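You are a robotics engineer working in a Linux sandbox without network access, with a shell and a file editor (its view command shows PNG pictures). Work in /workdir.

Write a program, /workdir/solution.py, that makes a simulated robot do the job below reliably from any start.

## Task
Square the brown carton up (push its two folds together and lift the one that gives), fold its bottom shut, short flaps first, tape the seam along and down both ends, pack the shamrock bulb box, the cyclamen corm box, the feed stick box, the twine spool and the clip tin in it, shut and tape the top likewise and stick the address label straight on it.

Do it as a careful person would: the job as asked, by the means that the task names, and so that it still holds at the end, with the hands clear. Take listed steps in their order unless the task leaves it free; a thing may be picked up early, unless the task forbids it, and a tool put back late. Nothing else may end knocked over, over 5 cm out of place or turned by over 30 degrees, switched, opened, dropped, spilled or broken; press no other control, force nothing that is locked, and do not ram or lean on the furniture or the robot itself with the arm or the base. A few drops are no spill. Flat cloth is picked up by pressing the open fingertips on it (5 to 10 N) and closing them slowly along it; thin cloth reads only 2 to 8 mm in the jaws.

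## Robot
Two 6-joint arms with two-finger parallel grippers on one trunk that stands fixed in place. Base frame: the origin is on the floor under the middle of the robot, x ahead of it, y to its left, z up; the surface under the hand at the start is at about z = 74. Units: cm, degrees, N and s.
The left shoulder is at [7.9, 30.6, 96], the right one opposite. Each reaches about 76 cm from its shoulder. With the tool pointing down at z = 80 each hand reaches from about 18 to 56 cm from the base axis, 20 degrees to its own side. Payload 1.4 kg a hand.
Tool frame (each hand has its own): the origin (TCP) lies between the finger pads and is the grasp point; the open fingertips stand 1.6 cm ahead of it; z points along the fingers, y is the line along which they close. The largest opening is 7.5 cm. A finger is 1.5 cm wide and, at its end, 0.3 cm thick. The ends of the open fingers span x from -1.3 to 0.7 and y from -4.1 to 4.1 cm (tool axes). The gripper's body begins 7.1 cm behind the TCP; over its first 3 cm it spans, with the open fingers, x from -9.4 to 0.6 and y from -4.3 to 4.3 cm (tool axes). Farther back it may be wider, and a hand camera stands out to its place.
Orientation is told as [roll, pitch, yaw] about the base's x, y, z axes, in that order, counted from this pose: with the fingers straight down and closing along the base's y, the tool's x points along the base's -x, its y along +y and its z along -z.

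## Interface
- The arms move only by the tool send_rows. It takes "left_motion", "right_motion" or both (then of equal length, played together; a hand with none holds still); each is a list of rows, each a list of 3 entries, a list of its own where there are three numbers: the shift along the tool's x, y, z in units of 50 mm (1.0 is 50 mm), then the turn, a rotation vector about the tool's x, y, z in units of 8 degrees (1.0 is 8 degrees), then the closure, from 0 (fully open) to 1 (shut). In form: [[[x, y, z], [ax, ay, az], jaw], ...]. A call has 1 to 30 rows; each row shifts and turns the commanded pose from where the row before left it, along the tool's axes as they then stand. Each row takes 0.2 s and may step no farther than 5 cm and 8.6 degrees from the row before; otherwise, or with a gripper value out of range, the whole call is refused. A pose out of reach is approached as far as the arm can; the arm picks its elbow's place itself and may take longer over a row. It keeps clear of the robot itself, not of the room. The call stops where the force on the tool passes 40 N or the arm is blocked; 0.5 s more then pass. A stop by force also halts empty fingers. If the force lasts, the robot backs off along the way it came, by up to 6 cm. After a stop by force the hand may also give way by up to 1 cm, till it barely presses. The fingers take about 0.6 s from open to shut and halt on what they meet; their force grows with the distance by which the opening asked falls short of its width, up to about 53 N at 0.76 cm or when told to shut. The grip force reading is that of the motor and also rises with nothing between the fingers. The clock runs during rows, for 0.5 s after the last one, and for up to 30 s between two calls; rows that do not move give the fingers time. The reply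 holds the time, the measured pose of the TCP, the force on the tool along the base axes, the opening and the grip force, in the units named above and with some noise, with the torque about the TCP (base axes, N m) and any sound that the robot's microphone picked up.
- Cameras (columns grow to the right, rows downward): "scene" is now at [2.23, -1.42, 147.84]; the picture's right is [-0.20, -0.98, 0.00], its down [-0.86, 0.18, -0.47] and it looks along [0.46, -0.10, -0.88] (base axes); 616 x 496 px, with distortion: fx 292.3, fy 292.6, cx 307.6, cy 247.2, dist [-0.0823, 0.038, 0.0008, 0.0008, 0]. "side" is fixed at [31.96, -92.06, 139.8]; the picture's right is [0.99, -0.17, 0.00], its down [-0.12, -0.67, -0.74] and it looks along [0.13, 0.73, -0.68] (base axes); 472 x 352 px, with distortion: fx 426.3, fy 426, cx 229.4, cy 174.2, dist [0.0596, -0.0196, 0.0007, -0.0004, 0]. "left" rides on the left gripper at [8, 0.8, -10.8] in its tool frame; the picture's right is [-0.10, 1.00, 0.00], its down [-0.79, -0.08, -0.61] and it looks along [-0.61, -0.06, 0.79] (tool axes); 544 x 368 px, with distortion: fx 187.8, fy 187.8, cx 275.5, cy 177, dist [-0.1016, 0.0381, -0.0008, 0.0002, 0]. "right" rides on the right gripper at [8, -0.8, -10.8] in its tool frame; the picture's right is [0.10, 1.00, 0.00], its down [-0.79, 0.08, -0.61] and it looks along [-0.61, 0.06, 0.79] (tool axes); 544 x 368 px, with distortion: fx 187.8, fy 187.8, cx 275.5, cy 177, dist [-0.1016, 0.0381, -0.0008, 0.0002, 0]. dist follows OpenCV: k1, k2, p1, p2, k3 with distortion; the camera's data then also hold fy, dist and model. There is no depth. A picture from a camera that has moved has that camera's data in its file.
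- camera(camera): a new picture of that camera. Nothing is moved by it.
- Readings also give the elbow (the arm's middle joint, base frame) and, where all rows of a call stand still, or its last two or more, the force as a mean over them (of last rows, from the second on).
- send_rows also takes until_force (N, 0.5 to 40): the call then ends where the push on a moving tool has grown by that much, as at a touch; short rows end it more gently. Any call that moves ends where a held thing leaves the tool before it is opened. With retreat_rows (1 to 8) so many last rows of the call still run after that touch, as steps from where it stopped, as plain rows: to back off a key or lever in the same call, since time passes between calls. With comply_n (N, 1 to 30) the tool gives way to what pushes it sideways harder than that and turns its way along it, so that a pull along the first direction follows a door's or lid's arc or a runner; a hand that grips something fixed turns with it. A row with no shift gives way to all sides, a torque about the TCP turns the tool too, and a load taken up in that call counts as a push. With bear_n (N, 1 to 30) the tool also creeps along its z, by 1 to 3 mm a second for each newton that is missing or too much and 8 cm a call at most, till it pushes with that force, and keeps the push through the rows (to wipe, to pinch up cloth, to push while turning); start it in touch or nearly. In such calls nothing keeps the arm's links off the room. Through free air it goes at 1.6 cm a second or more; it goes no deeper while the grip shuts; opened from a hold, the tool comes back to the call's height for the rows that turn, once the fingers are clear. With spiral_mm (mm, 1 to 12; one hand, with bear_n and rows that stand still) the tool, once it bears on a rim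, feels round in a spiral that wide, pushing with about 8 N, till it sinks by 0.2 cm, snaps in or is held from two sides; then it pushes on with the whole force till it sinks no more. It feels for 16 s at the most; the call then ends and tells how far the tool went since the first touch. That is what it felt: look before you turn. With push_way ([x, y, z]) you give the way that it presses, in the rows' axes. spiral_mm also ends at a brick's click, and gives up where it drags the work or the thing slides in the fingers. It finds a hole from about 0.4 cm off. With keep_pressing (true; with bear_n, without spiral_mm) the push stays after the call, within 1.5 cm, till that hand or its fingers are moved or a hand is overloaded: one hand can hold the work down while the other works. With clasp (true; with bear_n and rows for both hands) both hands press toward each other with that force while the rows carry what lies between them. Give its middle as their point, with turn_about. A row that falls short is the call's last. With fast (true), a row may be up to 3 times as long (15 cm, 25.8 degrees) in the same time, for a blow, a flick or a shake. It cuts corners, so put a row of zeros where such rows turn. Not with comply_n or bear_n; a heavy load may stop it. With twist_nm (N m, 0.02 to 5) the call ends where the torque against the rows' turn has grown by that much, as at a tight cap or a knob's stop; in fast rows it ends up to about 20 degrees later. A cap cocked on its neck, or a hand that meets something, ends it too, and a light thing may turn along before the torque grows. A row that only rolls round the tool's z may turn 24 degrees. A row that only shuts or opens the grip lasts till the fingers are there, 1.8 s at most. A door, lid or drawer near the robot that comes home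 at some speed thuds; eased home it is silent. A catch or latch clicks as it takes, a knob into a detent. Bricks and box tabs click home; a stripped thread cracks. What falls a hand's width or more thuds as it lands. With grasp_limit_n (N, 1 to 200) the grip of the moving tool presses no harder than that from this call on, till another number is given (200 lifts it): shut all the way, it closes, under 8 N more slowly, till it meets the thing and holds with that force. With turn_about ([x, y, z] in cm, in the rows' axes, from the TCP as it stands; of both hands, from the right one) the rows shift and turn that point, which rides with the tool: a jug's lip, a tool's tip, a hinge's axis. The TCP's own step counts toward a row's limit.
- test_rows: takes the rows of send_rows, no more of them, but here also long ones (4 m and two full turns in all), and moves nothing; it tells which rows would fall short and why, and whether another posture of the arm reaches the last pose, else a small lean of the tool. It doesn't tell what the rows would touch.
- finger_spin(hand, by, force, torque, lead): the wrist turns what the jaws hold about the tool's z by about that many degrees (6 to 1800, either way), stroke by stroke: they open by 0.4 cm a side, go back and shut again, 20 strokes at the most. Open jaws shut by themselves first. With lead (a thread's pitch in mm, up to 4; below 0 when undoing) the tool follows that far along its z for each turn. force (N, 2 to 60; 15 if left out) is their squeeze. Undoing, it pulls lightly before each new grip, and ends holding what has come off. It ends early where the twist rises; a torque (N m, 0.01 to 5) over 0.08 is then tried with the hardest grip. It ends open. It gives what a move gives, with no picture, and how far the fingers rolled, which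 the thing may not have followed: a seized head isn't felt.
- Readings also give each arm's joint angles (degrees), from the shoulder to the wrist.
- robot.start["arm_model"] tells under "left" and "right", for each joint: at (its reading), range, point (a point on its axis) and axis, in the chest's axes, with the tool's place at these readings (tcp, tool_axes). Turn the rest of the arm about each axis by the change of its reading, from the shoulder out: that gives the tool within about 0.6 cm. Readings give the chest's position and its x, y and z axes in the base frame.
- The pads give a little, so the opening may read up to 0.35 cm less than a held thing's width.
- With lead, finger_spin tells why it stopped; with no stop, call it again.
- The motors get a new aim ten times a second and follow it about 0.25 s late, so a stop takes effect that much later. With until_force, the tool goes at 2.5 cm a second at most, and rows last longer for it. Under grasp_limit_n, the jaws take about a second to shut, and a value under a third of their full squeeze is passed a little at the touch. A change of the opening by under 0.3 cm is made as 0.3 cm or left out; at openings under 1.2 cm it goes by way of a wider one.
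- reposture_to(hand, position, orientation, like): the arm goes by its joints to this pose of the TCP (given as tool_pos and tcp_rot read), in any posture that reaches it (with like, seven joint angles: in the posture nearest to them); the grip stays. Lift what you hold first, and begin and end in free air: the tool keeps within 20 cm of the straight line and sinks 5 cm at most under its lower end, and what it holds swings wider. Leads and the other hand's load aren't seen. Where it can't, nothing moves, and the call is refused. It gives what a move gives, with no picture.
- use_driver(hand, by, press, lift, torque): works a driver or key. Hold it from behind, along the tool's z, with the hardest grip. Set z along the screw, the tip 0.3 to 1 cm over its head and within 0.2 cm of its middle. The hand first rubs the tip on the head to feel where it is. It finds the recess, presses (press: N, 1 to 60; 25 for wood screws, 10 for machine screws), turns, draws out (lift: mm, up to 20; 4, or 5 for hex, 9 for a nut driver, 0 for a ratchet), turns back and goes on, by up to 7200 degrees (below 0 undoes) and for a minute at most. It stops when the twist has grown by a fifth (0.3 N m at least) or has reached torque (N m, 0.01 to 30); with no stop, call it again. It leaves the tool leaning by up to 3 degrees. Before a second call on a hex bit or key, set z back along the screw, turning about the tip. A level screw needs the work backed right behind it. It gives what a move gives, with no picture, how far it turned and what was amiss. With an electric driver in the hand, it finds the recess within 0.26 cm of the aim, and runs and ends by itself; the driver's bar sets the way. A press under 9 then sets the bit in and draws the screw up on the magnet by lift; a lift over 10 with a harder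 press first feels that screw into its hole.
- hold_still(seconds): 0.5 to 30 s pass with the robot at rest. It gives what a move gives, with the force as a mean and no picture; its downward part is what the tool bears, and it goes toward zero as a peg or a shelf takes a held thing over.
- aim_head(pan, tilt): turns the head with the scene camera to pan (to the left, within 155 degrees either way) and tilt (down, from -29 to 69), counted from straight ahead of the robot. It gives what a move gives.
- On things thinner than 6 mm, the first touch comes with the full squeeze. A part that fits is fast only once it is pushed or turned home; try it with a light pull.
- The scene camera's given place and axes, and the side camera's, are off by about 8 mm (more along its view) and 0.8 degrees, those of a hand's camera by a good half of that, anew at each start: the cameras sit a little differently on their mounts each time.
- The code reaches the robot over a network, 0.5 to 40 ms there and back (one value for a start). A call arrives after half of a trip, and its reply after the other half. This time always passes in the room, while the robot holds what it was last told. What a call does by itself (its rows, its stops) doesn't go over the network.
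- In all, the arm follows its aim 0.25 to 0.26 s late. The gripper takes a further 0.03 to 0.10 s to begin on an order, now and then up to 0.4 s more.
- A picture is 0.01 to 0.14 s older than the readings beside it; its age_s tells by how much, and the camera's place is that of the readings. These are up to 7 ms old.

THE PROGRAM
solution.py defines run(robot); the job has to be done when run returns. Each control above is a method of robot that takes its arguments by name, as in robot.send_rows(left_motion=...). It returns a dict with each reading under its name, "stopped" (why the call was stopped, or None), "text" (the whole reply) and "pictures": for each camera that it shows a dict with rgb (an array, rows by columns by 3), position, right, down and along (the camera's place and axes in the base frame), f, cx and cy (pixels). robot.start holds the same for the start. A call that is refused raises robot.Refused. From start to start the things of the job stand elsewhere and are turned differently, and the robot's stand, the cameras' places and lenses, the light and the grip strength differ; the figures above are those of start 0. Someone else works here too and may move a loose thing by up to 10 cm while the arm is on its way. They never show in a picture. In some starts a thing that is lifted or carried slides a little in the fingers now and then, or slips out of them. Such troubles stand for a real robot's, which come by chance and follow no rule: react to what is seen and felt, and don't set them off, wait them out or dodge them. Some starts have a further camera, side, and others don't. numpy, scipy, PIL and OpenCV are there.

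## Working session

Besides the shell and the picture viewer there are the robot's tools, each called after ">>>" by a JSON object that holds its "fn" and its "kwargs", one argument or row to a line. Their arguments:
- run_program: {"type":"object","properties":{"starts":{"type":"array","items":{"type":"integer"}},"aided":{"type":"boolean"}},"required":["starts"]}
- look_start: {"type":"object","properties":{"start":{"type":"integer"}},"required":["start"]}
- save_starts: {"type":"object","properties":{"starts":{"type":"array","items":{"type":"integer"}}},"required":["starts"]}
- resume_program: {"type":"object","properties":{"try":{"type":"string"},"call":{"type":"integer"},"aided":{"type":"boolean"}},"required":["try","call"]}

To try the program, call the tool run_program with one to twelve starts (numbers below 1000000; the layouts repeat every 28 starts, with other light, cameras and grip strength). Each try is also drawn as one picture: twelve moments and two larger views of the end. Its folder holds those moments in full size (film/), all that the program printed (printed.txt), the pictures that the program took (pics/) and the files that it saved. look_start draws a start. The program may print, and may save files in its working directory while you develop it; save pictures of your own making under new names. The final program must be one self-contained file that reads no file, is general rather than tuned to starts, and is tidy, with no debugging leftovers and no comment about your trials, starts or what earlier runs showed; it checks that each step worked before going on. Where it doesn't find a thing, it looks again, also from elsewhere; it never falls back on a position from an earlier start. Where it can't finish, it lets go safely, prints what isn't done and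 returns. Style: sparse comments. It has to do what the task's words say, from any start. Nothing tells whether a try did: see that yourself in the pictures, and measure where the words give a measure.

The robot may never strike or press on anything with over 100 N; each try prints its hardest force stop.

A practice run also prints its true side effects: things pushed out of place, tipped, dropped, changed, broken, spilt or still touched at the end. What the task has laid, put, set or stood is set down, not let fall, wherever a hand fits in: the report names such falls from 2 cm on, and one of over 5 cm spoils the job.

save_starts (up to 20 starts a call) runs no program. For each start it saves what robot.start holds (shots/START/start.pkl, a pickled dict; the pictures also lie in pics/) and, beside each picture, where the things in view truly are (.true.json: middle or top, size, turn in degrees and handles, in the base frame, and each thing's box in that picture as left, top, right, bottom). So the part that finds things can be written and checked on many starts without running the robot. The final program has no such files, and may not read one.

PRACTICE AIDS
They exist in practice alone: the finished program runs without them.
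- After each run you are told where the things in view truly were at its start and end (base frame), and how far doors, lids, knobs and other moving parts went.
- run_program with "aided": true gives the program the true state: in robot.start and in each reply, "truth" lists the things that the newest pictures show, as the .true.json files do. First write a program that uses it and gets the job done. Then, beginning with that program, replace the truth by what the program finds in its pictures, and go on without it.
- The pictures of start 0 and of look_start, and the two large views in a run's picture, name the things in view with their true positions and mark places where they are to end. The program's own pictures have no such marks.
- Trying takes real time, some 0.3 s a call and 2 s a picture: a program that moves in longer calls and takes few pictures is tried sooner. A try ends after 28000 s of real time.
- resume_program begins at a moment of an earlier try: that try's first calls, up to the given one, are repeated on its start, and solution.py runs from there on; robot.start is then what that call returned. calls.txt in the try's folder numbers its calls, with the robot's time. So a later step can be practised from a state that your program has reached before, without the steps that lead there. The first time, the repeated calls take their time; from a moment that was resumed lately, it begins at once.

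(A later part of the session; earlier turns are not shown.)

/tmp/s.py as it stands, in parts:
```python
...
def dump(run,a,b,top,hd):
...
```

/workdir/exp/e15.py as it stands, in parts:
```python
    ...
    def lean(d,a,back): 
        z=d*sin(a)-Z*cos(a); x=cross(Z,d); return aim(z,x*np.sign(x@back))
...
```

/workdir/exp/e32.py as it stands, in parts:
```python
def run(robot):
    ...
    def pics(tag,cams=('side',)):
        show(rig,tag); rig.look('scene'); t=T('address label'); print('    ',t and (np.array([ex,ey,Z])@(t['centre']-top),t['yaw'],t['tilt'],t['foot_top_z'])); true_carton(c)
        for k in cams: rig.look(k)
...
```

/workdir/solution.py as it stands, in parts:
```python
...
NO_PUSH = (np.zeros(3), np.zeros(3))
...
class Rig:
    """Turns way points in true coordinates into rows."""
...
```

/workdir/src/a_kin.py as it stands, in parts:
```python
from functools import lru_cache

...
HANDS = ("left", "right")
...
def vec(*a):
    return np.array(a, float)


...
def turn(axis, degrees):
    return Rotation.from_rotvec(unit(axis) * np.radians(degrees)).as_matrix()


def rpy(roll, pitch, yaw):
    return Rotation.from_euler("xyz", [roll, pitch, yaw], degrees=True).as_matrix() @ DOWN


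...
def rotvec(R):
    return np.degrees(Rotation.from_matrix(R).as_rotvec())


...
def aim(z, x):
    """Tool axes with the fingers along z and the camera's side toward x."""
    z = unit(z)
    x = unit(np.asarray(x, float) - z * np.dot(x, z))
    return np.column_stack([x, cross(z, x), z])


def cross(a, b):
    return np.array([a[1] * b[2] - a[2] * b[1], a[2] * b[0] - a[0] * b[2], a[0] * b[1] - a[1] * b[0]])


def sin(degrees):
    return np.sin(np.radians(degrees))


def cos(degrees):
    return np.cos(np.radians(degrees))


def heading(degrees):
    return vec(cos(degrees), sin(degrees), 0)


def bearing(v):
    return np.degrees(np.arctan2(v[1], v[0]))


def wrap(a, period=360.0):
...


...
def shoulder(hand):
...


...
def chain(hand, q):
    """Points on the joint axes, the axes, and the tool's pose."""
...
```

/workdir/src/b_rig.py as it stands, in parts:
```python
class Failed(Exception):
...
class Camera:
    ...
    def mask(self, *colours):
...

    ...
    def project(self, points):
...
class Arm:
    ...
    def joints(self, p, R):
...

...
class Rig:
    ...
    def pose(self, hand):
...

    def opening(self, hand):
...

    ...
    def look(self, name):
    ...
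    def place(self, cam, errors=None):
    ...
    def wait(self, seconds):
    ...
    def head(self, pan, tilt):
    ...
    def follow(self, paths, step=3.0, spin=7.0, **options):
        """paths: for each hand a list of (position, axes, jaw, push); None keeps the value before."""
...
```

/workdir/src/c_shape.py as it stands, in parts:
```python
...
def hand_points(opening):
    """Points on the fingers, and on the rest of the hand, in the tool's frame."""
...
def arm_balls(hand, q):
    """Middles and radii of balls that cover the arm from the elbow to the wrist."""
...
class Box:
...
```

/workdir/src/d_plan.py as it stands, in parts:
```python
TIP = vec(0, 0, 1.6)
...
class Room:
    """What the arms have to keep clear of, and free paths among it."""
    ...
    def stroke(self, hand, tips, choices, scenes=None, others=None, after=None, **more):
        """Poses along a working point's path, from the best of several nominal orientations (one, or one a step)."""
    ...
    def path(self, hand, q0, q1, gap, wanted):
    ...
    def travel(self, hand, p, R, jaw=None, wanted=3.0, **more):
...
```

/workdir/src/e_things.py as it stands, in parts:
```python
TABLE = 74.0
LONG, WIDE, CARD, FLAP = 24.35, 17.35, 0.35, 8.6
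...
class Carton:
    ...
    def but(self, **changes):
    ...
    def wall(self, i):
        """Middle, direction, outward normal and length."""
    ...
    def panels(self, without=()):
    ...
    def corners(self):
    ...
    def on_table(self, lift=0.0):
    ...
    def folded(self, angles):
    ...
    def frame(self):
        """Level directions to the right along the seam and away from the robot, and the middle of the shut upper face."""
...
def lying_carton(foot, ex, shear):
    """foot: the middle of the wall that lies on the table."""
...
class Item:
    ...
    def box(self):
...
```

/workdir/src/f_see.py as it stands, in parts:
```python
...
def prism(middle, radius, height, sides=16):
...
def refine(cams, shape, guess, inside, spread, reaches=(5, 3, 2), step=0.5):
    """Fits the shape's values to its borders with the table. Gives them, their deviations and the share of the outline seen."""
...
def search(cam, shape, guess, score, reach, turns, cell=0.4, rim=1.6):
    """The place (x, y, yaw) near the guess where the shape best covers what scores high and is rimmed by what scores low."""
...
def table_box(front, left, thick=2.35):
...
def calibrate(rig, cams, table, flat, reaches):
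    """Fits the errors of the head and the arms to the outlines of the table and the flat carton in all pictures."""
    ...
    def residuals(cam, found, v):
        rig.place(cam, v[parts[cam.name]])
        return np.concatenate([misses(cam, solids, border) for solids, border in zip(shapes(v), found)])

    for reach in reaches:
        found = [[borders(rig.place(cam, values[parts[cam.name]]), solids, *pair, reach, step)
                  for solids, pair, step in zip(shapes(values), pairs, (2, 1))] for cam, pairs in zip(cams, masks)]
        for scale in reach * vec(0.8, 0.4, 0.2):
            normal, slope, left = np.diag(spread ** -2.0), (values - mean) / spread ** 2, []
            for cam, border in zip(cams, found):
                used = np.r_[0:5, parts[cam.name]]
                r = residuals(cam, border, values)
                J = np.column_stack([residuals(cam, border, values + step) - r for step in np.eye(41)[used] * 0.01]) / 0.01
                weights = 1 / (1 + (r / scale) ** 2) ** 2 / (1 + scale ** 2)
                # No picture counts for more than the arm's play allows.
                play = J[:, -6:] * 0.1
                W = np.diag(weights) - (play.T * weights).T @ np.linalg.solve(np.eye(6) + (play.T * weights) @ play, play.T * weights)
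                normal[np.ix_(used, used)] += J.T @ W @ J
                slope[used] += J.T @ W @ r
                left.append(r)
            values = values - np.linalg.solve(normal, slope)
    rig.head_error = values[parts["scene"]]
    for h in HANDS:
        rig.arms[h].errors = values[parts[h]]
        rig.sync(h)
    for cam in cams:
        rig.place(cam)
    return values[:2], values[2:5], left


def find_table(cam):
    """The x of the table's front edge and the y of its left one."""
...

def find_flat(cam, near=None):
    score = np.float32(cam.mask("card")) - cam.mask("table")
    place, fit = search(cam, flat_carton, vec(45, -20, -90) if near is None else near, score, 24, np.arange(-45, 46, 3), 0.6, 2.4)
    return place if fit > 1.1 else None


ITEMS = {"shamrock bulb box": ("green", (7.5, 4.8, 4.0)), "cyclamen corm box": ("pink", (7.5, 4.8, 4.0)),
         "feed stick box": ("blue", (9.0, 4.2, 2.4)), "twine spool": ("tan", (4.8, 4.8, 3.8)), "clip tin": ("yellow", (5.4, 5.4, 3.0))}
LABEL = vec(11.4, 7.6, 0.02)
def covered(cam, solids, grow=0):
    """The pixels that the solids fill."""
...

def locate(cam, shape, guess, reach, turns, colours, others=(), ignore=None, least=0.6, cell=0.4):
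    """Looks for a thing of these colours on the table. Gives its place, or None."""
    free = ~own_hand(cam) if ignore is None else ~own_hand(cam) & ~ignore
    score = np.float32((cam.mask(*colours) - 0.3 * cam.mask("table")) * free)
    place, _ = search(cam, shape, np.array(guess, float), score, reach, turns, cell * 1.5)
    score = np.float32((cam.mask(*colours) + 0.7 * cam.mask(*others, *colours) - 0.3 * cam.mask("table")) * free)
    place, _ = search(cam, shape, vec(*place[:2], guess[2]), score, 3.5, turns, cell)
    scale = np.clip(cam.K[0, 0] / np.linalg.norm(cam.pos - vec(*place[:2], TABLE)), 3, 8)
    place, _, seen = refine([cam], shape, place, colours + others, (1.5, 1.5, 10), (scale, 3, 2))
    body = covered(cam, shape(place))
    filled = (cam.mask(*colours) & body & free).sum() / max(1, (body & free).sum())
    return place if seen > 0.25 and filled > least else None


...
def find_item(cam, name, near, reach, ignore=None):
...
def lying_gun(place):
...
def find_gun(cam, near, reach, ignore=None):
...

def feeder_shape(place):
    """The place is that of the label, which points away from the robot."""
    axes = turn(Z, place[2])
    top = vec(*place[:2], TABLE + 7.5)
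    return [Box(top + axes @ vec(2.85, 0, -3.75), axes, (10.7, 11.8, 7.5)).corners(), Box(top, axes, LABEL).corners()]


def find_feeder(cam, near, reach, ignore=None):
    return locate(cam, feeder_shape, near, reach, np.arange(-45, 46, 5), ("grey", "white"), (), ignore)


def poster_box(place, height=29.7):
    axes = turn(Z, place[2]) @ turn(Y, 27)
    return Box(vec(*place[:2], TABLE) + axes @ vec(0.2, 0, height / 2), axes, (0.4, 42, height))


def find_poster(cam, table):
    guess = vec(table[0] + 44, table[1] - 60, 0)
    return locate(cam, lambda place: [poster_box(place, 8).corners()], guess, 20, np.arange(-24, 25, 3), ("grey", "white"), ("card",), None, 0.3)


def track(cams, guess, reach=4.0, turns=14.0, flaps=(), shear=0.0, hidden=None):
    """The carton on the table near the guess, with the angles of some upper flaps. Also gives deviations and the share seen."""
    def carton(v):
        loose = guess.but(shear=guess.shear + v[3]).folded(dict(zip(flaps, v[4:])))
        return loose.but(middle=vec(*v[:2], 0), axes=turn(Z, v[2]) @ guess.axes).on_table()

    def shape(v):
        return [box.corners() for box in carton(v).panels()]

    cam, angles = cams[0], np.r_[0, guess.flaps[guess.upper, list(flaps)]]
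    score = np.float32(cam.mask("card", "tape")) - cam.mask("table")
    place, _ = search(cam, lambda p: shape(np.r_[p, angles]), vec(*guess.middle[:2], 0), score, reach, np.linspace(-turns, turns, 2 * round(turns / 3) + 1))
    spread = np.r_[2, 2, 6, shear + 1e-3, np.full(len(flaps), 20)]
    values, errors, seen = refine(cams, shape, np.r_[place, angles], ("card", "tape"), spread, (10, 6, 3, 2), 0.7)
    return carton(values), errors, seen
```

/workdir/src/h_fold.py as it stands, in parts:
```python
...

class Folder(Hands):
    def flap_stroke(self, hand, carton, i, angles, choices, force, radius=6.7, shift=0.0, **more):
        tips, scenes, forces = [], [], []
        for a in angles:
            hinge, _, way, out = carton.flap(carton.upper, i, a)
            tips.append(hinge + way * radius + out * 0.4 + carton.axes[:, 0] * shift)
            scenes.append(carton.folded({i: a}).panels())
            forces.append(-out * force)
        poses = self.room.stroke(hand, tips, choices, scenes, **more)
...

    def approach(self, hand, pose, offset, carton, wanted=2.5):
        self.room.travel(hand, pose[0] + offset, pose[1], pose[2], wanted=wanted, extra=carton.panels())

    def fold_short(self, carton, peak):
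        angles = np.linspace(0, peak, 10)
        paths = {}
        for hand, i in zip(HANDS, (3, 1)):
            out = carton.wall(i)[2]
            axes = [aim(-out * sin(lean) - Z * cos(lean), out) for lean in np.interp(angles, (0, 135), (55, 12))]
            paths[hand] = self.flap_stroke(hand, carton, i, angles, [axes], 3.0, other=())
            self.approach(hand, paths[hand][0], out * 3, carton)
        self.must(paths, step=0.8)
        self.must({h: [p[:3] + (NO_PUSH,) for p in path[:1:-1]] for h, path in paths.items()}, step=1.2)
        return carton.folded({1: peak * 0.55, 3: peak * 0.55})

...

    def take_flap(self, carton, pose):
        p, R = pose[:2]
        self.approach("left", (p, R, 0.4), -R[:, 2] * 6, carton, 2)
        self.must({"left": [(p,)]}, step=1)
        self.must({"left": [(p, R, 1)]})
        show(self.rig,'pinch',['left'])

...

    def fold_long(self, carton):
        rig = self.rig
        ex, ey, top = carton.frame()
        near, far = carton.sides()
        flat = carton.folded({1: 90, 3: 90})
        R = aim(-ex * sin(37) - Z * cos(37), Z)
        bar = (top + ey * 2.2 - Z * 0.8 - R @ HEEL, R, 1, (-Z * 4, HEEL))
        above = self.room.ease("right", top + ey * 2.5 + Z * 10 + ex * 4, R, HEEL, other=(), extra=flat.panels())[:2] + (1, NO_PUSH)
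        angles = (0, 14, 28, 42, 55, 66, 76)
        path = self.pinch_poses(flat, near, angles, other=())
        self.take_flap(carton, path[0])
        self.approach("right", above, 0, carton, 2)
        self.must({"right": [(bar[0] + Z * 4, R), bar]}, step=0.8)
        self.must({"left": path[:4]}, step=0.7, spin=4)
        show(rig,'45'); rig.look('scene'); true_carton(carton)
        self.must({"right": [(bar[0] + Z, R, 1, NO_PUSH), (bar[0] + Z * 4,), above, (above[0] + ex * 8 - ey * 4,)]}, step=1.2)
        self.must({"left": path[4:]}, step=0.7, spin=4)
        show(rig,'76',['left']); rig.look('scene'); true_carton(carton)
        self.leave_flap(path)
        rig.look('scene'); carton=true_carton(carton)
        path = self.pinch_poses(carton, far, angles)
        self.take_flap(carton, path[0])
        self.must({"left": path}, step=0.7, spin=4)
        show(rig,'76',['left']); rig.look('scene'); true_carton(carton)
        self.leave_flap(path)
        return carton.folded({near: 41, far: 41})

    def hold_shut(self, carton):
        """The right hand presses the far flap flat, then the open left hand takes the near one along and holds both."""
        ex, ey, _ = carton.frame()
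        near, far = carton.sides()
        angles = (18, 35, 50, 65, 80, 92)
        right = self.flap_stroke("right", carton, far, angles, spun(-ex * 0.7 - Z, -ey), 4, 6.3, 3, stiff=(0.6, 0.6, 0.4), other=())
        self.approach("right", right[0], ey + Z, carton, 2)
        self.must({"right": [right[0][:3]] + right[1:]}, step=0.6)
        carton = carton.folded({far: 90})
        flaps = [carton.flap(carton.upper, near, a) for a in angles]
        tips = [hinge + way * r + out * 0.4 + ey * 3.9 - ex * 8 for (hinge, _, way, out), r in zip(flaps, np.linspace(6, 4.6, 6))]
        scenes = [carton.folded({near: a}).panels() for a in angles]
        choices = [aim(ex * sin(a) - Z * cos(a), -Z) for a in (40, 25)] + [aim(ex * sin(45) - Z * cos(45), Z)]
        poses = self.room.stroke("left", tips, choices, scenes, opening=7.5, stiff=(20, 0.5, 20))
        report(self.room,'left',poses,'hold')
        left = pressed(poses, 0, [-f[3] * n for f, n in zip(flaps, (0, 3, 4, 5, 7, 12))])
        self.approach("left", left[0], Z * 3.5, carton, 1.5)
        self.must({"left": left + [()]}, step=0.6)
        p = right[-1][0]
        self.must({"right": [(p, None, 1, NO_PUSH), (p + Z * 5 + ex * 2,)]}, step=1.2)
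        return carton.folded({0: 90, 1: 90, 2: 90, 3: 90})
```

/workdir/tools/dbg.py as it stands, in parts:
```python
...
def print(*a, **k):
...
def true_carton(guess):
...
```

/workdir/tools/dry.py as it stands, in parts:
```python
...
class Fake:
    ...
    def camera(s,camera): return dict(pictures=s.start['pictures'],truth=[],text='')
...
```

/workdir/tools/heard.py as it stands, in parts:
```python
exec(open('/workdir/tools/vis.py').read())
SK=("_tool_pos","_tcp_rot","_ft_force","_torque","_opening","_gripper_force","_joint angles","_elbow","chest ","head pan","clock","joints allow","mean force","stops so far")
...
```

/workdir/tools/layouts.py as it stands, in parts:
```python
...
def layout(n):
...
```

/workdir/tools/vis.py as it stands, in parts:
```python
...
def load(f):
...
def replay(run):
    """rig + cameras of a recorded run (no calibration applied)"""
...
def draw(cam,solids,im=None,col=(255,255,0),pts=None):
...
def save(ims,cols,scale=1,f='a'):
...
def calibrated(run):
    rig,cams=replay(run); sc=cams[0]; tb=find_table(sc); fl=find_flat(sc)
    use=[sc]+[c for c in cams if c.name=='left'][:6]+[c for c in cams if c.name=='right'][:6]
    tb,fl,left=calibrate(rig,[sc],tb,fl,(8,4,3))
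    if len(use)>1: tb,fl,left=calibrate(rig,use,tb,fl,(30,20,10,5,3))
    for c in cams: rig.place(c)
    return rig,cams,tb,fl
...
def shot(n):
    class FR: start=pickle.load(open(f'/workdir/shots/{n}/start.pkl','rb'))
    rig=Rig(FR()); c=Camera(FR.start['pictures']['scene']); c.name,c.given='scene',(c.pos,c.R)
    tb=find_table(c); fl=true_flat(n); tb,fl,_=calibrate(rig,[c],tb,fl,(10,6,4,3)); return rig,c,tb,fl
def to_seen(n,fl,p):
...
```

View /workdir/v/lay.png

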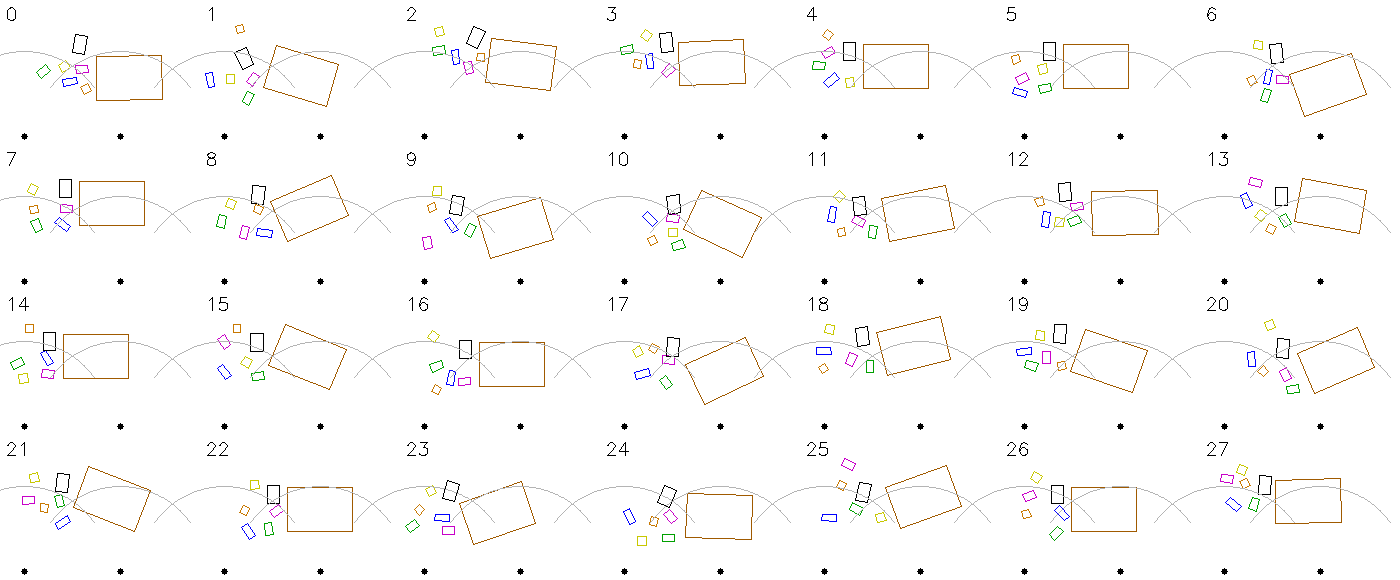

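```bash
cd /workdir && cat > /tmp/p1.py <<'E'
exec(open('/workdir/tools/vis.py').read())
import os
if not os.path.exists('/tmp/cal6.pkl'):
    out={}
    for n in (1,2,9,13,20,23):
        rig,cams,tb,fl=calibrated(f'057_start{n}'); out[n]=(rig.head_error,{h:rig.arms[h].errors for h in HANDS},tb,fl)
    pickle.dump(out,open('/tmp/cal6.pkl','wb'))
cal=pickle.load(open('/tmp/cal6.pkl','rb')); ims=[]
for n in (2,9,13,20):
    rig,cams=replay(f'057_start{n}'); rig.head_error,_,tb,fl=cal[n]; c=rig.place(cams[0])
    im=c.rgb.copy(); m=c.mask('grey','white'); im2=im.copy(); im2[m>0]=(255,0,255); im2[c.mask('table')>0]//=2
    ims+= [im[70:260,130:530],im2[70:260,130:530]]
save(ims,2)
E
python3 /tmp/p1.py
```

```text
(no output)
```

View /workdir/v/a.png

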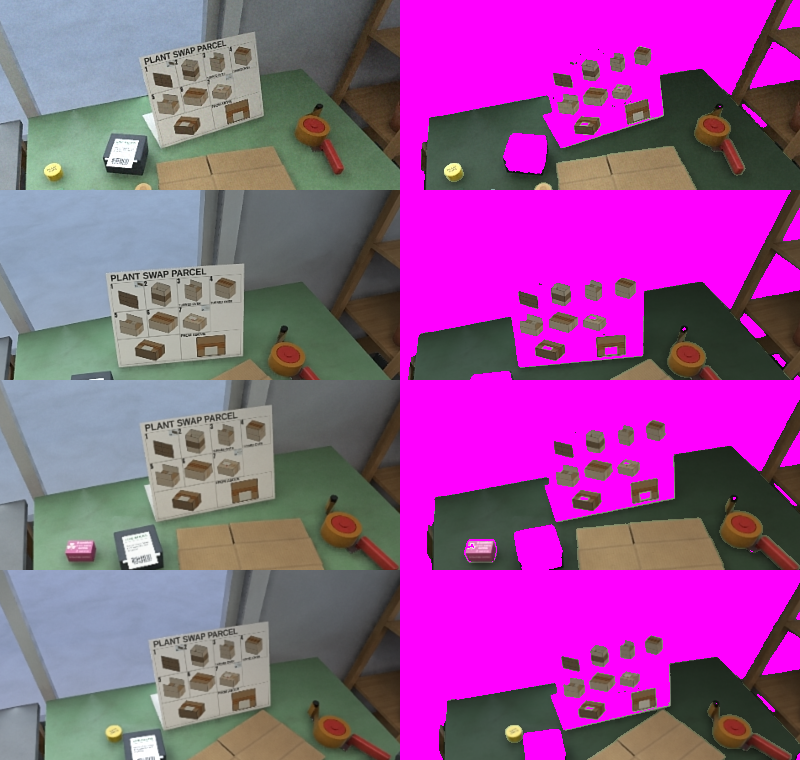

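```bash
cd /workdir && python3 - <<'E'
import re
s=open('src/f_see.py').read()
a=s.index('def find_poster'); b=s.index('def track')
s=s[:a]+'''def find_poster(cam, table):
    def shape(place):
        return [poster_box(place).corners()]

    score = np.float32(cam.mask("grey", "white", "card")) - cam.mask("table")
    score *= covered(cam, [table_box(*table).corners()])
    place, _ = search(cam, shape, vec(table[0] + 44, table[1] - 60, 0), score, 20, np.arange(-24, 25, 3), 0.6)
    return refine([cam], shape, place, ("grey", "white"), (2, 2, 4))[0]


'''+s[b:]
s=s.replace(", shear=0.0, hidden=None)",", shear=0.0)").replace("def poster_box(place, height=29.7):","def poster_box(place):").replace("vec(0.2, 0, height / 2), axes, (0.4, 42, height))","vec(0.2, 0, 14.85), axes, (0.4, 42, 29.7))")
open('src/f_see.py','w').write(s)
E
cat > /tmp/p2.py <<'E'
exec(open('/workdir/tools/vis.py').read())
cal=pickle.load(open('/tmp/cal6.pkl','rb')); ims=[]; out={}
for n in range(28):
    if n in cal: rig,cams=replay(f'057_start{n}'); rig.head_error,_,tb,fl=cal[n]; c=rig.place(cams[0])
    else: rig,c,tb,fl=shot(n)
    po=find_poster(c,tb); out[n]=(tb,po); L=layout(n)['address label']
    print(n,'tb',tb.round(),'P',po.round(),'lab',np.round(L['centre'][:2]),round(L['yaw']+90),end=' | ' if n%2==0 else '\n')
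    im=draw(c,[poster_box(po).corners()],col=(255,0,0)); u,v=c.project(vec(*po[:2],80)).astype(int); ims.append(np.pad(im,((99,99),(99,99),(0,0)))[v+99-45:v+99+40,u+99-95:u+99+95])
pickle.dump(out,open('/workdir/tools/tables.pkl','wb')); save(ims,7)
E
python3 /tmp/p2.py
```

```text
0 tb [30. 26.] P [ 56. -35.  27.] lab [63. -5.] -11 | 1 tb [25. 47.] P [ 69. -10.  -2.] lab [55. 17.] 23
2 tb [35. 29.] P [ 76. -35.   3.] lab [68. -2.] -23 | 3 tb [36. 35.] P [ 61. -10. -20.] lab [65.  4.] 5
4 tb [30. 44.] P [ 54. -16.  -4.] lab [59. 14.] 0 | 5 tb [30. 44.] P [ 54. -17.   2.] lab [59. 14.] 0
6 tb [24. 26.] P [ 70. -31.  24.] lab [58. -3.] 5 | 7 tb [36. 35.] P [ 59. -25.   9.] lab [64.  4.] 0
8 tb [29. 41.] P [67. -6. 25.] lab [60.  9.] -5 | 9 tb [24. 35.] P [ 64. -20.  -9.] lab [53.  9.] -8
10 tb [25. 30.] P [ 53. -30.  24.] lab [54. -1.] 6 | 11 tb [30. 34.] P [ 54. -28.  24.] lab [53.  8.] 6
12 tb [35. 50.] P [ 58. -28.  -6.] lab [62.  4.] 3 | 13 tb [30. 25.] P [ 75. -35.  -3.] lab [59. -6.] 0
14 tb [31. 46.] P [ 55. -15.   0.] lab [59. 14.] 0 | 15 tb [29. 41.] P [ 53.  -2. -20.] lab [58.  9.] 0
16 tb [25. 35.] P [ 49. -25.   9.] lab [54.  4.] 0 | 17 tb [24. 31.] P [ 56. -17.  -4.] lab [56. -1.] -2
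18 tb [35. 41.] P [ 58.  -5. -23.] lab [62.  6.] 9 | 19 tb [29. 41.] P [ 54. -22. -22.] lab [64.  8.] -4
20 tb [24. 25.] P [ 49. -35.  24.] lab [55. -7.] -4 | 21 tb [29. 34.] P [ 54. -28.  23.] lab [61.  6.] -7
22 tb [25. 30.] P [ 49. -30.  17.] lab [54. -1.] 0 | 23 tb [24. 45.] P [ 70. -14.  -0.] lab [56. 13.] -15
24 tb [21. 35.] P [ 50. -12. -18.] lab [53.  3.] -22 | 25 tb [29. 34.] P [ 54. -29.  23.] lab [55.  5.] -11
26 tb [25. 40.] P [ 49. -21.  10.] lab [54.  9.] 0 | 27 tb [35. 64.] P [ 73. -18. -16.] lab [60.  4.] -2
```

View /workdir/v/a.png

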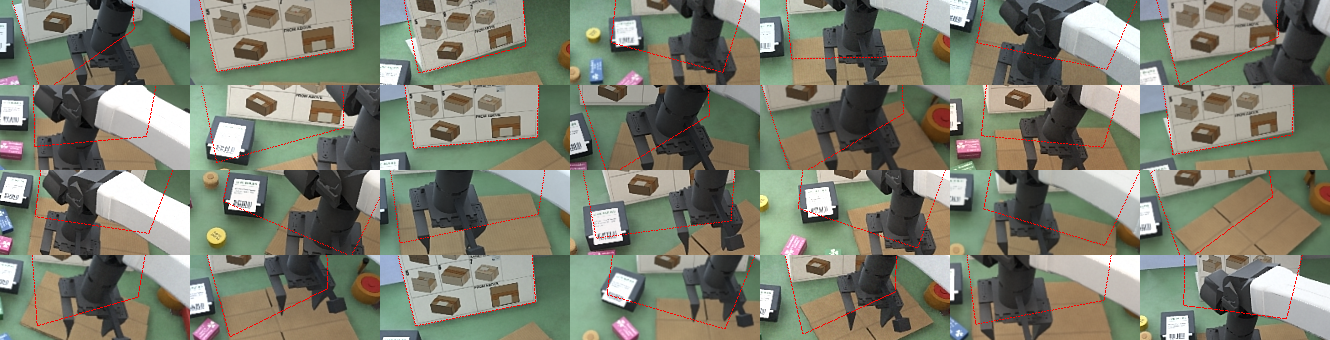

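```bash
cd /workdir && python3 - <<'E'
s=open('src/f_see.py').read()
s=s.replace('''score = np.float32(cam.mask("grey", "white", "card")) - cam.mask("table")
    score *=''','''score = np.float32(cam.mask("grey", "white")) - cam.mask("table")
    score *=''').replace("vec(table[0] + 44, table[1] - 60, 0), score, 20,","vec(table[0] + 47, table[1] - 60, 0), score, 15,")
open('src/f_see.py','w').write(s)
E
python3 /tmp/p2.py | sed 's/lab \[[^]]*\] -\?[0-9]*//g' | paste - - 
```

```text
0 tb [30. 26.] P [ 64. -34.   4.]  | 1 tb [25. 47.] P [ 69. -10.  -2.] 	2 tb [35. 29.] P [ 76. -35.   3.]  | 3 tb [36. 35.] P [ 75. -32.  -9.] 
4 tb [30. 44.] P [ 75. -15.  -4.]  | 5 tb [30. 44.] P [ 62. -19.  24.] 	6 tb [24. 26.] P [ 63. -20.  20.]  | 7 tb [36. 35.] P [ 68. -25.  11.] 
8 tb [29. 41.] P [67. -4. 26.]  | 9 tb [24. 35.] P [ 64. -20.  -9.] 	10 tb [25. 30.] P [ 57. -30.  24.]  | 11 tb [30. 34.] P [ 62. -22. -24.] 
12 tb [35. 50.] P [ 66. -26. -24.]  | 13 tb [30. 25.] P [ 76. -35.  -1.] 	14 tb [31. 46.] P [ 63. -17.  25.]  | 15 tb [29. 41.] P [ 61. -24.  18.] 
16 tb [25. 35.] P [ 58. -25.  11.]  | 17 tb [24. 31.] P [ 56. -17.  -4.] 	18 tb [35. 41.] P [69. -8. 24.]  | 19 tb [29. 41.] P [ 67. -25. -10.] 
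20 tb [24. 25.] P [ 68. -36.   1.]  | 21 tb [29. 34.] P [ 62. -27.  24.] 	22 tb [25. 30.] P [ 66. -27. -23.]  | 23 tb [24. 45.] P [ 70. -14.  -0.] 
24 tb [21. 35.] P [ 52. -13. -12.]  | 25 tb [29. 34.] P [ 61. -28.  18.] 	26 tb [25. 40.] P [ 59. -21.  18.]  | 27 tb [35. 64.] P [ 75. -11. -24.] 
```

```bash
cd /workdir && mkdir -p old && cp -r src old/src6 && cat > src/g_eyes.py <<'E'


ASIDE = {"left": (vec(20, 54, 102), rpy(0, -15, 55)), "right": (vec(17, -58, 101), rpy(0, -15, -65))}
REST = {"left": (vec(26, 46, 102), rpy(0, -20, 25)), "right": (vec(24, -52, 103), rpy(0, -20, -40))}
SWEEP = {"left": [(-10, 40, 60, 65, 35, -80), (20, 20, 130, -45, -70, -75), (30, 35, 90, 75, -50, -65),
                  (30, 20, 90, 75, -45, 80), (-5, 30, 90, 65, 40, 65), (-15, 30, 110, -35, 65, 65)],
         "right": [(-25, 20, 95, 75, 40, -85), (30, 0, 125, 55, -65, -105), (30, 35, 90, 75, -50, -65),
                   (25, 0, 130, 65, -65, 40), (15, -25, 120, 45, 40, 65), (-25, 5, 125, 65, 45, 100)]}


def gun_boxes(gun):
    middle, axes = gun
    return {"gun head": Box(middle + axes @ vec(7, 0, 0), axes, (17, 12.5, 5.8)),
            "gun handle": Box(middle + axes @ vec(-8.4, -1.65, 0), axes, (14, 3, 3.4))}


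class Eyes:
    """What is known of the things, and the looks that keep it true."""

    def __init__(self, robot):
        self.rig = Rig(robot)
        self.room = Room(self.rig)
        self.carton = self.gun = self.feeder = self.table = None
        self.items = {}

    def go(self, hand, p, R, jaw=None, wanted=2.5, **more):
        self.room.travel(hand, p, R, jaw, wanted, extra=self.carton.panels() if self.carton else (), **more)

    def rest(self, *hands, poses=REST):
        for hand in hands:
            if np.linalg.norm(self.rig.goal[hand][0] - poses[hand][0]) > 2:
                self.go(hand, *poses[hand], wanted=3)

    def survey(self):
        """Finds all things, and the arms' errors from many views of the table and the flat carton."""
        rig, room = self.rig, self.room
        room.boxes = {"low": Box((70, 0, 70), np.eye(3), (106, 200, 28)), "far": Box((80, -20, 90), np.eye(3), (46, 120, 26))}
        rig.head(-15, 52)
        for _ in range(3):
            self.rest(*HANDS, poses=ASIDE)
            cams = [rig.look("scene")]
            flat = find_flat(cams[0])
            if flat is None:
                rig.head(-15 + room.rng.uniform(-15, 15), 56)
                continue
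            self.table, flat = calibrate(rig, cams, find_table(cams[0]), flat, (8, 4, 3))
            middle = vec(*flat[:2], 0) + heading(flat[2]) * 8.5
            for hand in HANDS:
                for q in SWEEP[hand]:
                    self.go(hand, *chain(hand, q + np.eye(6)[0] * bearing(middle - shoulder(hand)))[2:], wanted=3)
                    rig.wait(0.5)
                    cams.append(rig.look(hand))
                self.rest(hand, poses=ASIDE)
            cams.append(rig.look("scene"))
            after, _, seen = refine(cams[-1:], flat_carton, flat, ("card",), (2, 2, 5))
            if seen > 0.5 and (np.abs(after - flat) < (0.4, 0.4, 1)).all():
                break
        else:
            raise Failed("the flat carton was not found lying still")
        self.table, flat = calibrate(rig, cams, self.table, flat, (30, 20, 10, 5, 3))
        self.carton = lying_carton(flat, heading(flat[2]), 2)
        poster = poster_box(find_poster(cams[-1], self.table))
        room.boxes = {"table": table_box(*self.table, 8), "poster": Box(poster.middle + poster.axes[:, 0], poster.axes, poster.half * 2 + (3, 2, 2))}
        front, left = self.table
        self.seek("label", self.see_feeder, vec(front + 30, left - 30, 0), 25, cams[-1])
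        self.seek("tape gun", self.see_gun, vec(front + 25, left - 95, 0), 25, cams[-1])
        for name in ITEMS:
            self.seek(name, partial(self.see_item, name), vec(front + 30, left - 25, 0), 36, cams[-1])

    def seek(self, name, see, near, reach, cam=None):
        """Looks from the head, then with the arms out of the view, then through a hand's camera."""
        rig = self.rig
        if see(cam or rig.look("scene"), near, reach):
            return
        self.rest(*HANDS, poses=ASIDE)
        if see(rig.look("scene"), near, max(reach, 25)):
            return
        hand = HANDS[int(near[1] < -15)]
        for swing in (0, 25, -25):
            way = bearing(near - shoulder(hand)) + swing
            self.go(hand, shoulder(hand) + heading(way) * 34 + Z * 9, rpy(0, -35, way))
            if see(rig.look(hand), near, max(reach, 25)):
                return
        raise Failed(f"the {name} was not found")

    def hidden(self, cam, *but):
        """The pixels that show something other than the open table: known large things and the arms."""
        solids = [b.corners() for key, b in self.room.boxes.items() if not key.startswith(("table", "item", *but))]
        mask = covered(cam, solids + [b.corners() for b in self.carton.panels()], 2)
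        mask |= ~covered(cam, [Box(vec(*self.table, TABLE) + (35, -60, 2.5), np.eye(3), (74, 124, 5)).corners()])
        return mask | arms_in_view(self.rig, cam)

    def see_feeder(self, cam, near, reach):
        place = find_feeder(cam, near, reach, self.hidden(cam, "feeder"))
        if place is not None:
            self.feeder = place
            self.room.boxes.update(feeder_boxes(place))
        return place is not None

    def see_gun(self, cam, near, reach):
        place = find_gun(cam, near, reach, self.hidden(cam, "gun"))
        if place is not None:
            self.gun = place
            self.room.boxes.update(gun_boxes(lying_gun(place)))
        return place is not None

    def see_item(self, name, cam, near, reach):
        item = find_item(cam, name, near, reach, self.hidden(cam))
        if item:
            self.note(item)
        return item is not None

    def note(self, item):
        self.items[item.name] = item
        self.room.boxes["item " + item.name] = item.box()

    def see_carton(self, guess=None, shear=0.0, reach=4.0, free=()):
        """Measures the carton where it is expected; failing that, farther round and with the free hands out of the view."""
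        guess = guess or self.carton
        self.carton = guess
        for attempt, (far, turns) in enumerate(((reach, 14), (13, 35), (20, 60))):
            if attempt == 2:
                self.rest(*free)
            carton, _, seen = track([self.rig.look("scene")], guess, far, turns, shear=shear)
            if seen > 0.3:
                self.carton = carton
                return carton
        raise Failed("the carton does not stand as it should")
E
git mv 2>/dev/null; mv src/g_square.py src/h_square.py; mv src/h_fold.py src/i_fold.py; mv src/i_tape.py src/j_tape.py; mv src/j_pack.py src/k_pack.py
python3 - <<'E'
s=open('/workdir/src/f_see.py').read()
s=s.replace("return values[:2], values[2:5], left","return values[:2], values[2:5]").replace("normal, slope, left = np.diag(spread ** -2.0), (values - mean) / spread ** 2, []","normal, slope = np.diag(spread ** -2.0), (values - mean) / spread ** 2").replace("                left.append(r)\n","")
a=s.index('def feeder_shape'); b=s.index('def find_feeder')
s=s[:a]+'''def feeder_boxes(place):
    """The place is that of the label, which points away from the robot."""
    top, axes = vec(*place[:2], TABLE + 7.5), turn(Z, place[2])
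    return {"feeder": Box(top + axes @ vec(2.85, 0, -3.75), axes, (10.7, 11.8, 7.5)), "feeder label": Box(top, axes, LABEL)}


def feeder_shape(place):
    return [box.corners() for box in feeder_boxes(place).values()]


'''+s[b:]
s=s.replace('''def locate(cam''','''def arms_in_view(rig, cam):
    solids = []
    for hand in set(HANDS) - {cam.name}:
        p, R = rig.pose(hand)
        fingers, body = hand_points(round(rig.opening(hand), 1))
        solids += [part @ R.T + p for part in (*np.split(fingers, 2), body)]
        balls = [prism(middle, radius, 1.5 * radius, 8) for middle, radius in zip(*arm_balls(hand, rig.arms[hand].joints(p, R)))]
        solids += [np.vstack(pair) for pair in zip(balls, balls[1:])]
    return covered(cam, [solid for solid in solids if solid[:, 2].max() < cam.pos[2] - 3], 1)


def locate(cam''').replace("def find_flat(cam, near=None):","def find_flat(cam):").replace("vec(45, -20, -90) if near is None else near, score","vec(45, -20, -90), score")
open('/workdir/src/f_see.py','w').write(s)
s=open('/workdir/src/a_kin.py').read().replace("from functools import lru_cache","from functools import lru_cache, partial"); open('/workdir/src/a_kin.py','w').write(s)
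s=open('/workdir/tools/vis.py').read().replace("tb,fl,left=calibrate","tb,fl=calibrate").replace("tb,fl,_=calibrate","tb,fl=calibrate"); open('/workdir/tools/vis.py','w').write(s)
E
cat > src/h_square.py <<'E'


def pressed(poses, jaw, forces, point=TIP):
    forces = np.broadcast_to(forces, (len(poses), 3))
    return [(p, R, jaw, (force, point)) for (p, R), force in zip(poses, forces)]


def spun(z, x, angles=(0, -50, 50, -100, 100)):
    return [aim(z, turn(z, a) @ x) for a in angles]


def moved(a, b):
    return np.linalg.norm(a.middle - b.middle) + 0.2 * np.linalg.norm(rotvec(a.axes.T @ b.axes))


# The tube's angle, the share of its shift, the push along the right wall and across it, and the right hand's lean.
SQUARING = [(2.4, 0, 17, 0, 10), (9, 0, 17, 2, 10), (15, 0, 15, 3.5, 10), (26, 0, 12, 3.5, 10), (36, 0, 9, 3, 10),
            (47, 0.1, 8, 3, 7), (60, 0.5, 7, 3, 0), (75, 1, 8, 3, -10), (90, 1, 10, 3, -23),
            (105, 1, 10, 2.5, -35), (120, 1, 7, 2.5, -42), (138, 1, 4, 2.5, -46)]


class Squarer(Eyes):
    def must(self, paths, **options):
        if not self.rig.follow(paths, **options):
            raise Failed(f"a move was cut short: {self.rig.last['stopped'] or 'out of reach'}")

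    def squaring_paths(self, shift):
        room, flat = self.room, self.carton
        ex, ey = flat.axes[:, 0], flat.axes[:, 2]
        foot = flat.wall(0)[0] * vec(1, 1, 0) + Z * TABLE
        line = foot - ey * 3

        def way(angle):
            return ex * cos(angle) + Z * sin(angle)

        states = [lying_carton(foot + ex * shift * s[1], ex, s[0]) for s in SQUARING]
        scenes = [c.panels() for c in states]
        tips = [line + ex * (12.1 + shift * s) + way(a) * 17.2 + Z * 0.6 for a, s, *_ in SQUARING]
        axes = [aim(-way(90 - s[4]) + ey * 0.15, -ey) for s in SQUARING]
        flank = vec(0, -0.8 * np.sign(axes[0][:, 1] @ ex), 0.4)
        right = room.stroke("right", tips, [axes], scenes, point=flank, stiff=(6, 0.7, 6), other=())
        right = pressed(right, 1, [way(a + 90) * across - way(a) * along for a, _, along, across, _ in SQUARING], flank)
        tips = [line + ex * (shift * s - 12.6) + Z * (0.6 * (a > 40) + 0.1) for a, s, *_ in SQUARING[:9]]
        leans = [(turn(Z, a) @ ex, sign) for a, sign in ((0, 1), (0, -1), (25, -1), (50, -1), (65, -1))]
        choices = [aim(d * sin(33) - Z * cos(33), cross(Z, d) * sign) for d, sign in leans]
        left = room.stroke("left", tips[:3], choices, scenes, stiff=(20, 20, 20), wanted=1.5, other=())
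        left += room.stroke("left", tips[3:], [left[-1][1]], scenes[3:], after=left[-1][1], other=())
        left = pressed(left, 1, [(ex * cos(a) - Z * 0.35) * n if a < 40 else ex * 6 for a, _, n, *_ in SQUARING[:9]])
        return left, right, states

    def square(self, shift):
        """Pushes the folds together, lifts the right one and folds the tube well past square, so that it stays open."""
        for _ in range(4):
            flat = self.carton
            ex, ey = flat.axes[:, 0], flat.axes[:, 2]
            left, right, states = self.squaring_paths(shift)
            for hand, path, out in (("left", left, -ex), ("right", right, ex)):
                self.go(hand, path[0][0] + out * 1.5 + Z * 9, *path[0][1:3])
            if moved(flat, self.see_carton(free=HANDS)) < 0.8 and self.open_tube(left, right, states):
                break
        else:
            raise Failed("the carton does not open")
        self.must({"left": left[5:], "right": right[5:9]}, step=0.7)
        p, R = left[-1][:2]
        self.must({"left": [(p - ex * 2 + Z, R, 1, NO_PUSH), (p - ex * 3 + Z * 4,)]})
        self.carton = states[8]
        self.rest("left")
        self.must({"right": right[9:]}, step=0.6)
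        self.rig.wait(2)
        p, R = right[8][:2]
        self.must({"right": right[10:7:-1] + [(p, R, 1, NO_PUSH)]}, step=0.8)
        away = ex * cos(30) + Z * sin(30)
        self.must({"right": [(p + away * 5,), (p + away * 9 + Z * 3,)]}, step=0.6)
        self.see_carton(states[8].but(shear=88.0), 15, free=HANDS)

    def open_tube(self, left, right, states):
        ex, flank = states[0].axes[:, 0], right[0][3][1]
        self.must({"left": [(left[0][0] - ex * 1.3 + Z,), (left[0][0] - ex * 1.3, None, None, (-Z * 3, TIP))],
                   "right": [(right[0][0] + ex * 1.5 + Z,), (right[0][0] + ex * 1.5, None, None, (-Z, TIP))]}, step=1.5)
        self.must({"left": [(*left[0][:3], (ex * 5 - Z * 4, TIP))], "right": [(*right[0][:3], (-ex * 3 - Z, flank))]}, step=0.3)
        self.must({"left": [(None, None, None, (ex * n - Z * 6, TIP)) for n in (7, 9, 12, 15, 17)],
                   "right": [(None, None, None, (-ex * n, flank)) for n in (6, 9, 12, 15, 17)]})
        self.must({"left": left[1:5], "right": right[1:5]}, step=0.6)
        self.see_carton(states[4], 10)
        return True

    def clasp_poses(self, states, spot):
        """Two left fingertips and the shut right ones on the end walls, at the same spot of each."""
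        room = self.room
        scenes = [c.panels() for c in states]
        tips = {h: [c.middle + c.axes @ vec(side * (LONG + CARD) / 2, *spot) for c in states] for h, side in zip(HANDS, (-1, 1))}
        sides = [(k, sign) for k in (2, 1) for sign in (1, -1) if max(sign * c.axes[2, k] for c in states) < 0.3 and (k == 2 or abs(spot[1]) < 1.6)]
        choices = [[aim(c.axes[:, 0], c.axes[:, k] * sign) @ turn(Y, 20) for c in states] for k, sign in sides]
        left = room.stroke("left", tips["left"], choices, scenes, opening=5.6, stiff=(30, 0.4, 30), play=30, other=())
        ex = states[0].axes[:, 0]
        right = room.stroke("right", tips["right"], spun(cross(Z, ex) * 0.7 - ex - Z * 0.5, -Z), scenes, stiff=(0.6, 0.6, 0.3), other=())
        return left, right

    def carry(self, place, way, roll, spot, lift=2.0, force=8.0):
        """Takes the carton between both hands, rolls it about its seam and sets it down at the place, with the seam that way."""
        out = {"left": -1, "right": 1}
        for _ in range(3):
            carton = self.carton.but(shear=90.0).on_table()
            yaw = wrap(way - bearing(carton.axes[:, 0]))
            states = [carton]
            for s in np.linspace(0, 1, 7):
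                axes = turn(Z, yaw * s) @ carton.axes @ turn(X, roll * s)
                states.append(carton.but(middle=carton.middle + (vec(*place, 0) - carton.middle) * s, axes=axes).on_table(lift))
            states.append(states[-1].on_table(-0.2))
            left, right = self.clasp_poses(states, spot)
            ways = np.array([c.axes[:, 0] for c in states])
            paths = {"left": pressed(left, 0.25, ways * force), "right": pressed(right, 1, -ways * force)}
            for h in HANDS:
                self.go(h, paths[h][0][0] + ways[0] * out[h] * 4, *paths[h][0][1:3])
            if moved(self.carton, self.see_carton(free=HANDS)) < 1:
                break
        self.must({h: [paths[h][0][:3]] for h in HANDS}, step=0.7)
        self.must({h: [(None, None, None, (paths[h][0][3][0] * k / 5, TIP)) for k in range(1, 6)] for h in HANDS})
        self.must({h: paths[h][1:-1] for h in HANDS}, step=1.0, spin=4)
        self.must({h: paths[h][-1:] for h in HANDS}, step=0.5)
        self.must({h: [(None, None, None, (paths[h][-1][3][0] * k / 4, TIP)) for k in (3, 2, 1, 0)] for h in HANDS})
        self.must({h: [(paths[h][-1][0] + ways[-1] * out[h] * 4,)] for h in HANDS}, step=0.8)
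        self.see_carton(states[-1].on_table(), free=HANDS)
E
python3 - <<'E'
import re
s=open('/workdir/src/i_fold.py').read()
s='\n'.join(l for l in s.split('\n') if not re.match(r'\s*(show\(|report\()',l))
s=s.replace("class Folder(Hands)","class Folder(Squarer)")
s=s.replace('''    def approach(self, hand, pose, offset, carton, wanted=2.5):
        self.room.travel(hand, pose[0] + offset, pose[1], pose[2], wanted=wanted, extra=carton.panels())
''','''    def approach(self, hand, pose, offset, wanted=2.5):
        self.go(hand, pose[0] + offset, pose[1], pose[2], wanted)
''')
s=s.replace("def fold_short(self, carton, peak):\n        angles =","def fold_short(self, peak):\n        carton, angles = self.carton,").replace("out * 3, carton)","out * 3)")
s=s.replace("        return carton.folded({1: peak * 0.55, 3: peak * 0.55})","        self.see_carton(carton.folded({1: peak * 0.55, 3: peak * 0.55}), free=HANDS)")
s=s.replace("def take_flap(self, carton, pose)","def take_flap(self, pose)").replace("-R[:, 2] * 6, carton, 2)","-R[:, 2] * 6, 2)").replace("self.take_flap(carton, ","self.take_flap(")
s=s.replace("def fold_long(self, carton):\n        rig = self.rig\n","def fold_long(self):\n        carton = self.carton\n").replace('above, 0, carton, 2)','above, 0, 2)')
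s=s.replace("rig.look('scene'); carton=true_carton(carton)","carton = self.see_carton(carton.folded({near: 41}))")
s=s.replace("        return carton.folded({near: 41, far: 41})","        self.see_carton(carton.folded({far: 41}), free=HANDS)")
s=s.replace("def hold_shut(self, carton):","def hold_shut(self):").replace("        ex, ey, _ = carton.frame()\n        near, far = carton.sides()\n        angles = (18","        carton = self.carton\n        ex, ey, _ = carton.frame()\n        near, far = carton.sides()\n        angles = (18")
s=s.replace("ey + Z, carton, 2)","ey + Z, 2)").replace("        carton = carton.folded({far: 90})","        self.carton = carton = carton.folded({far: 90})").replace("Z * 3.5, carton, 1.5)","Z * 3.5, 1.5)")
s=s.replace("        return carton.folded({0: 90, 1: 90, 2: 90, 3: 90})","        self.see_carton(carton.folded({0: 90, 1: 90, 2: 90, 3: 90}), free=(\"right\",))")
open('/workdir/src/i_fold.py','w').write(s)
E
cat src/i_fold.py | sed -n 15,75p
```

```text
        return pressed(poses, 1, forces)

    def approach(self, hand, pose, offset, wanted=2.5):
        self.go(hand, pose[0] + offset, pose[1], pose[2], wanted)

    def fold_short(self, peak):
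        carton, angles = self.carton, np.linspace(0, peak, 10)
        paths = {}
        for hand, i in zip(HANDS, (3, 1)):
            out = carton.wall(i)[2]
            axes = [aim(-out * sin(lean) - Z * cos(lean), out) for lean in np.interp(angles, (0, 135), (55, 12))]
            paths[hand] = self.flap_stroke(hand, carton, i, angles, [axes], 3.0, other=())
            self.approach(hand, paths[hand][0], out * 3)
        self.must(paths, step=0.8)
        self.must({h: [p[:3] + (NO_PUSH,) for p in path[:1:-1]] for h, path in paths.items()}, step=1.2)
        self.see_carton(carton.folded({1: peak * 0.55, 3: peak * 0.55}), free=HANDS)

    def pinch_poses(self, carton, i, angles, **more):
        """The left hand on the left edge of a long flap, rolling with it."""
        ex = carton.frame()[0]
        flaps = [carton.flap(carton.upper, i, a) for a in angles]
        tips = [hinge + way * 7 - ex * 10.8 for hinge, _, way, _ in flaps]
        choices = [[aim(ex * cos(dip) - way * sin(dip), -way) for _, _, way, _ in flaps] for dip in (10, 25, 0)]
        scenes = [carton.panels(without=[(carton.upper, i)])] * len(angles)
        poses = self.room.stroke("left", tips, choices, scenes, point=np.zeros(3), opening=0.4, stiff=(40, 4, 40), **more)
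        return pressed(poses, 1, -Z * 2)

    def take_flap(self, pose):
        p, R = pose[:2]
        self.approach("left", (p, R, 0.4), -R[:, 2] * 6, 2)
        self.must({"left": [(p,)]}, step=1)
        self.must({"left": [(p, R, 1)]})

    def leave_flap(self, path):
        p, R = path[3][:2]
        self.must({"left": [q[:3] + (NO_PUSH,) for q in path[:2:-1]]}, step=1, spin=5)
        self.must({"left": [(p, R, 0.6)]})
        self.must({"left": [(p - R[:, 2] * 6,)]}, step=1)

    def fold_long(self):
        carton = self.carton
        ex, ey, top = carton.frame()
        near, far = carton.sides()
        flat = carton.folded({1: 90, 3: 90})
        R = aim(-ex * sin(37) - Z * cos(37), Z)
        bar = (top + ey * 2.2 - Z * 0.8 - R @ HEEL, R, 1, (-Z * 4, HEEL))
        above = self.room.ease("right", top + ey * 2.5 + Z * 10 + ex * 4, R, HEEL, other=(), extra=flat.panels())[:2] + (1, NO_PUSH)
        angles = (0, 14, 28, 42, 55, 66, 76)
        path = self.pinch_poses(flat, near, angles, other=())
        self.take_flap(path[0])
        self.approach("right", above, 0, 2)
        self.must({"right": [(bar[0] + Z * 4, R), bar]}, step=0.8)
        self.must({"left": path[:4]}, step=0.7, spin=4)
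        self.must({"right": [(bar[0] + Z, R, 1, NO_PUSH), (bar[0] + Z * 4,), above, (above[0] + ex * 8 - ey * 4,)]}, step=1.2)
        self.must({"left": path[4:]}, step=0.7, spin=4)
        self.leave_flap(path)
        carton = self.see_carton(carton.folded({near: 41}))
        path = self.pinch_poses(carton, far, angles)
        self.take_flap(path[0])
        self.must({"left": path}, step=0.7, spin=4)
        self.leave_flap(path)
```

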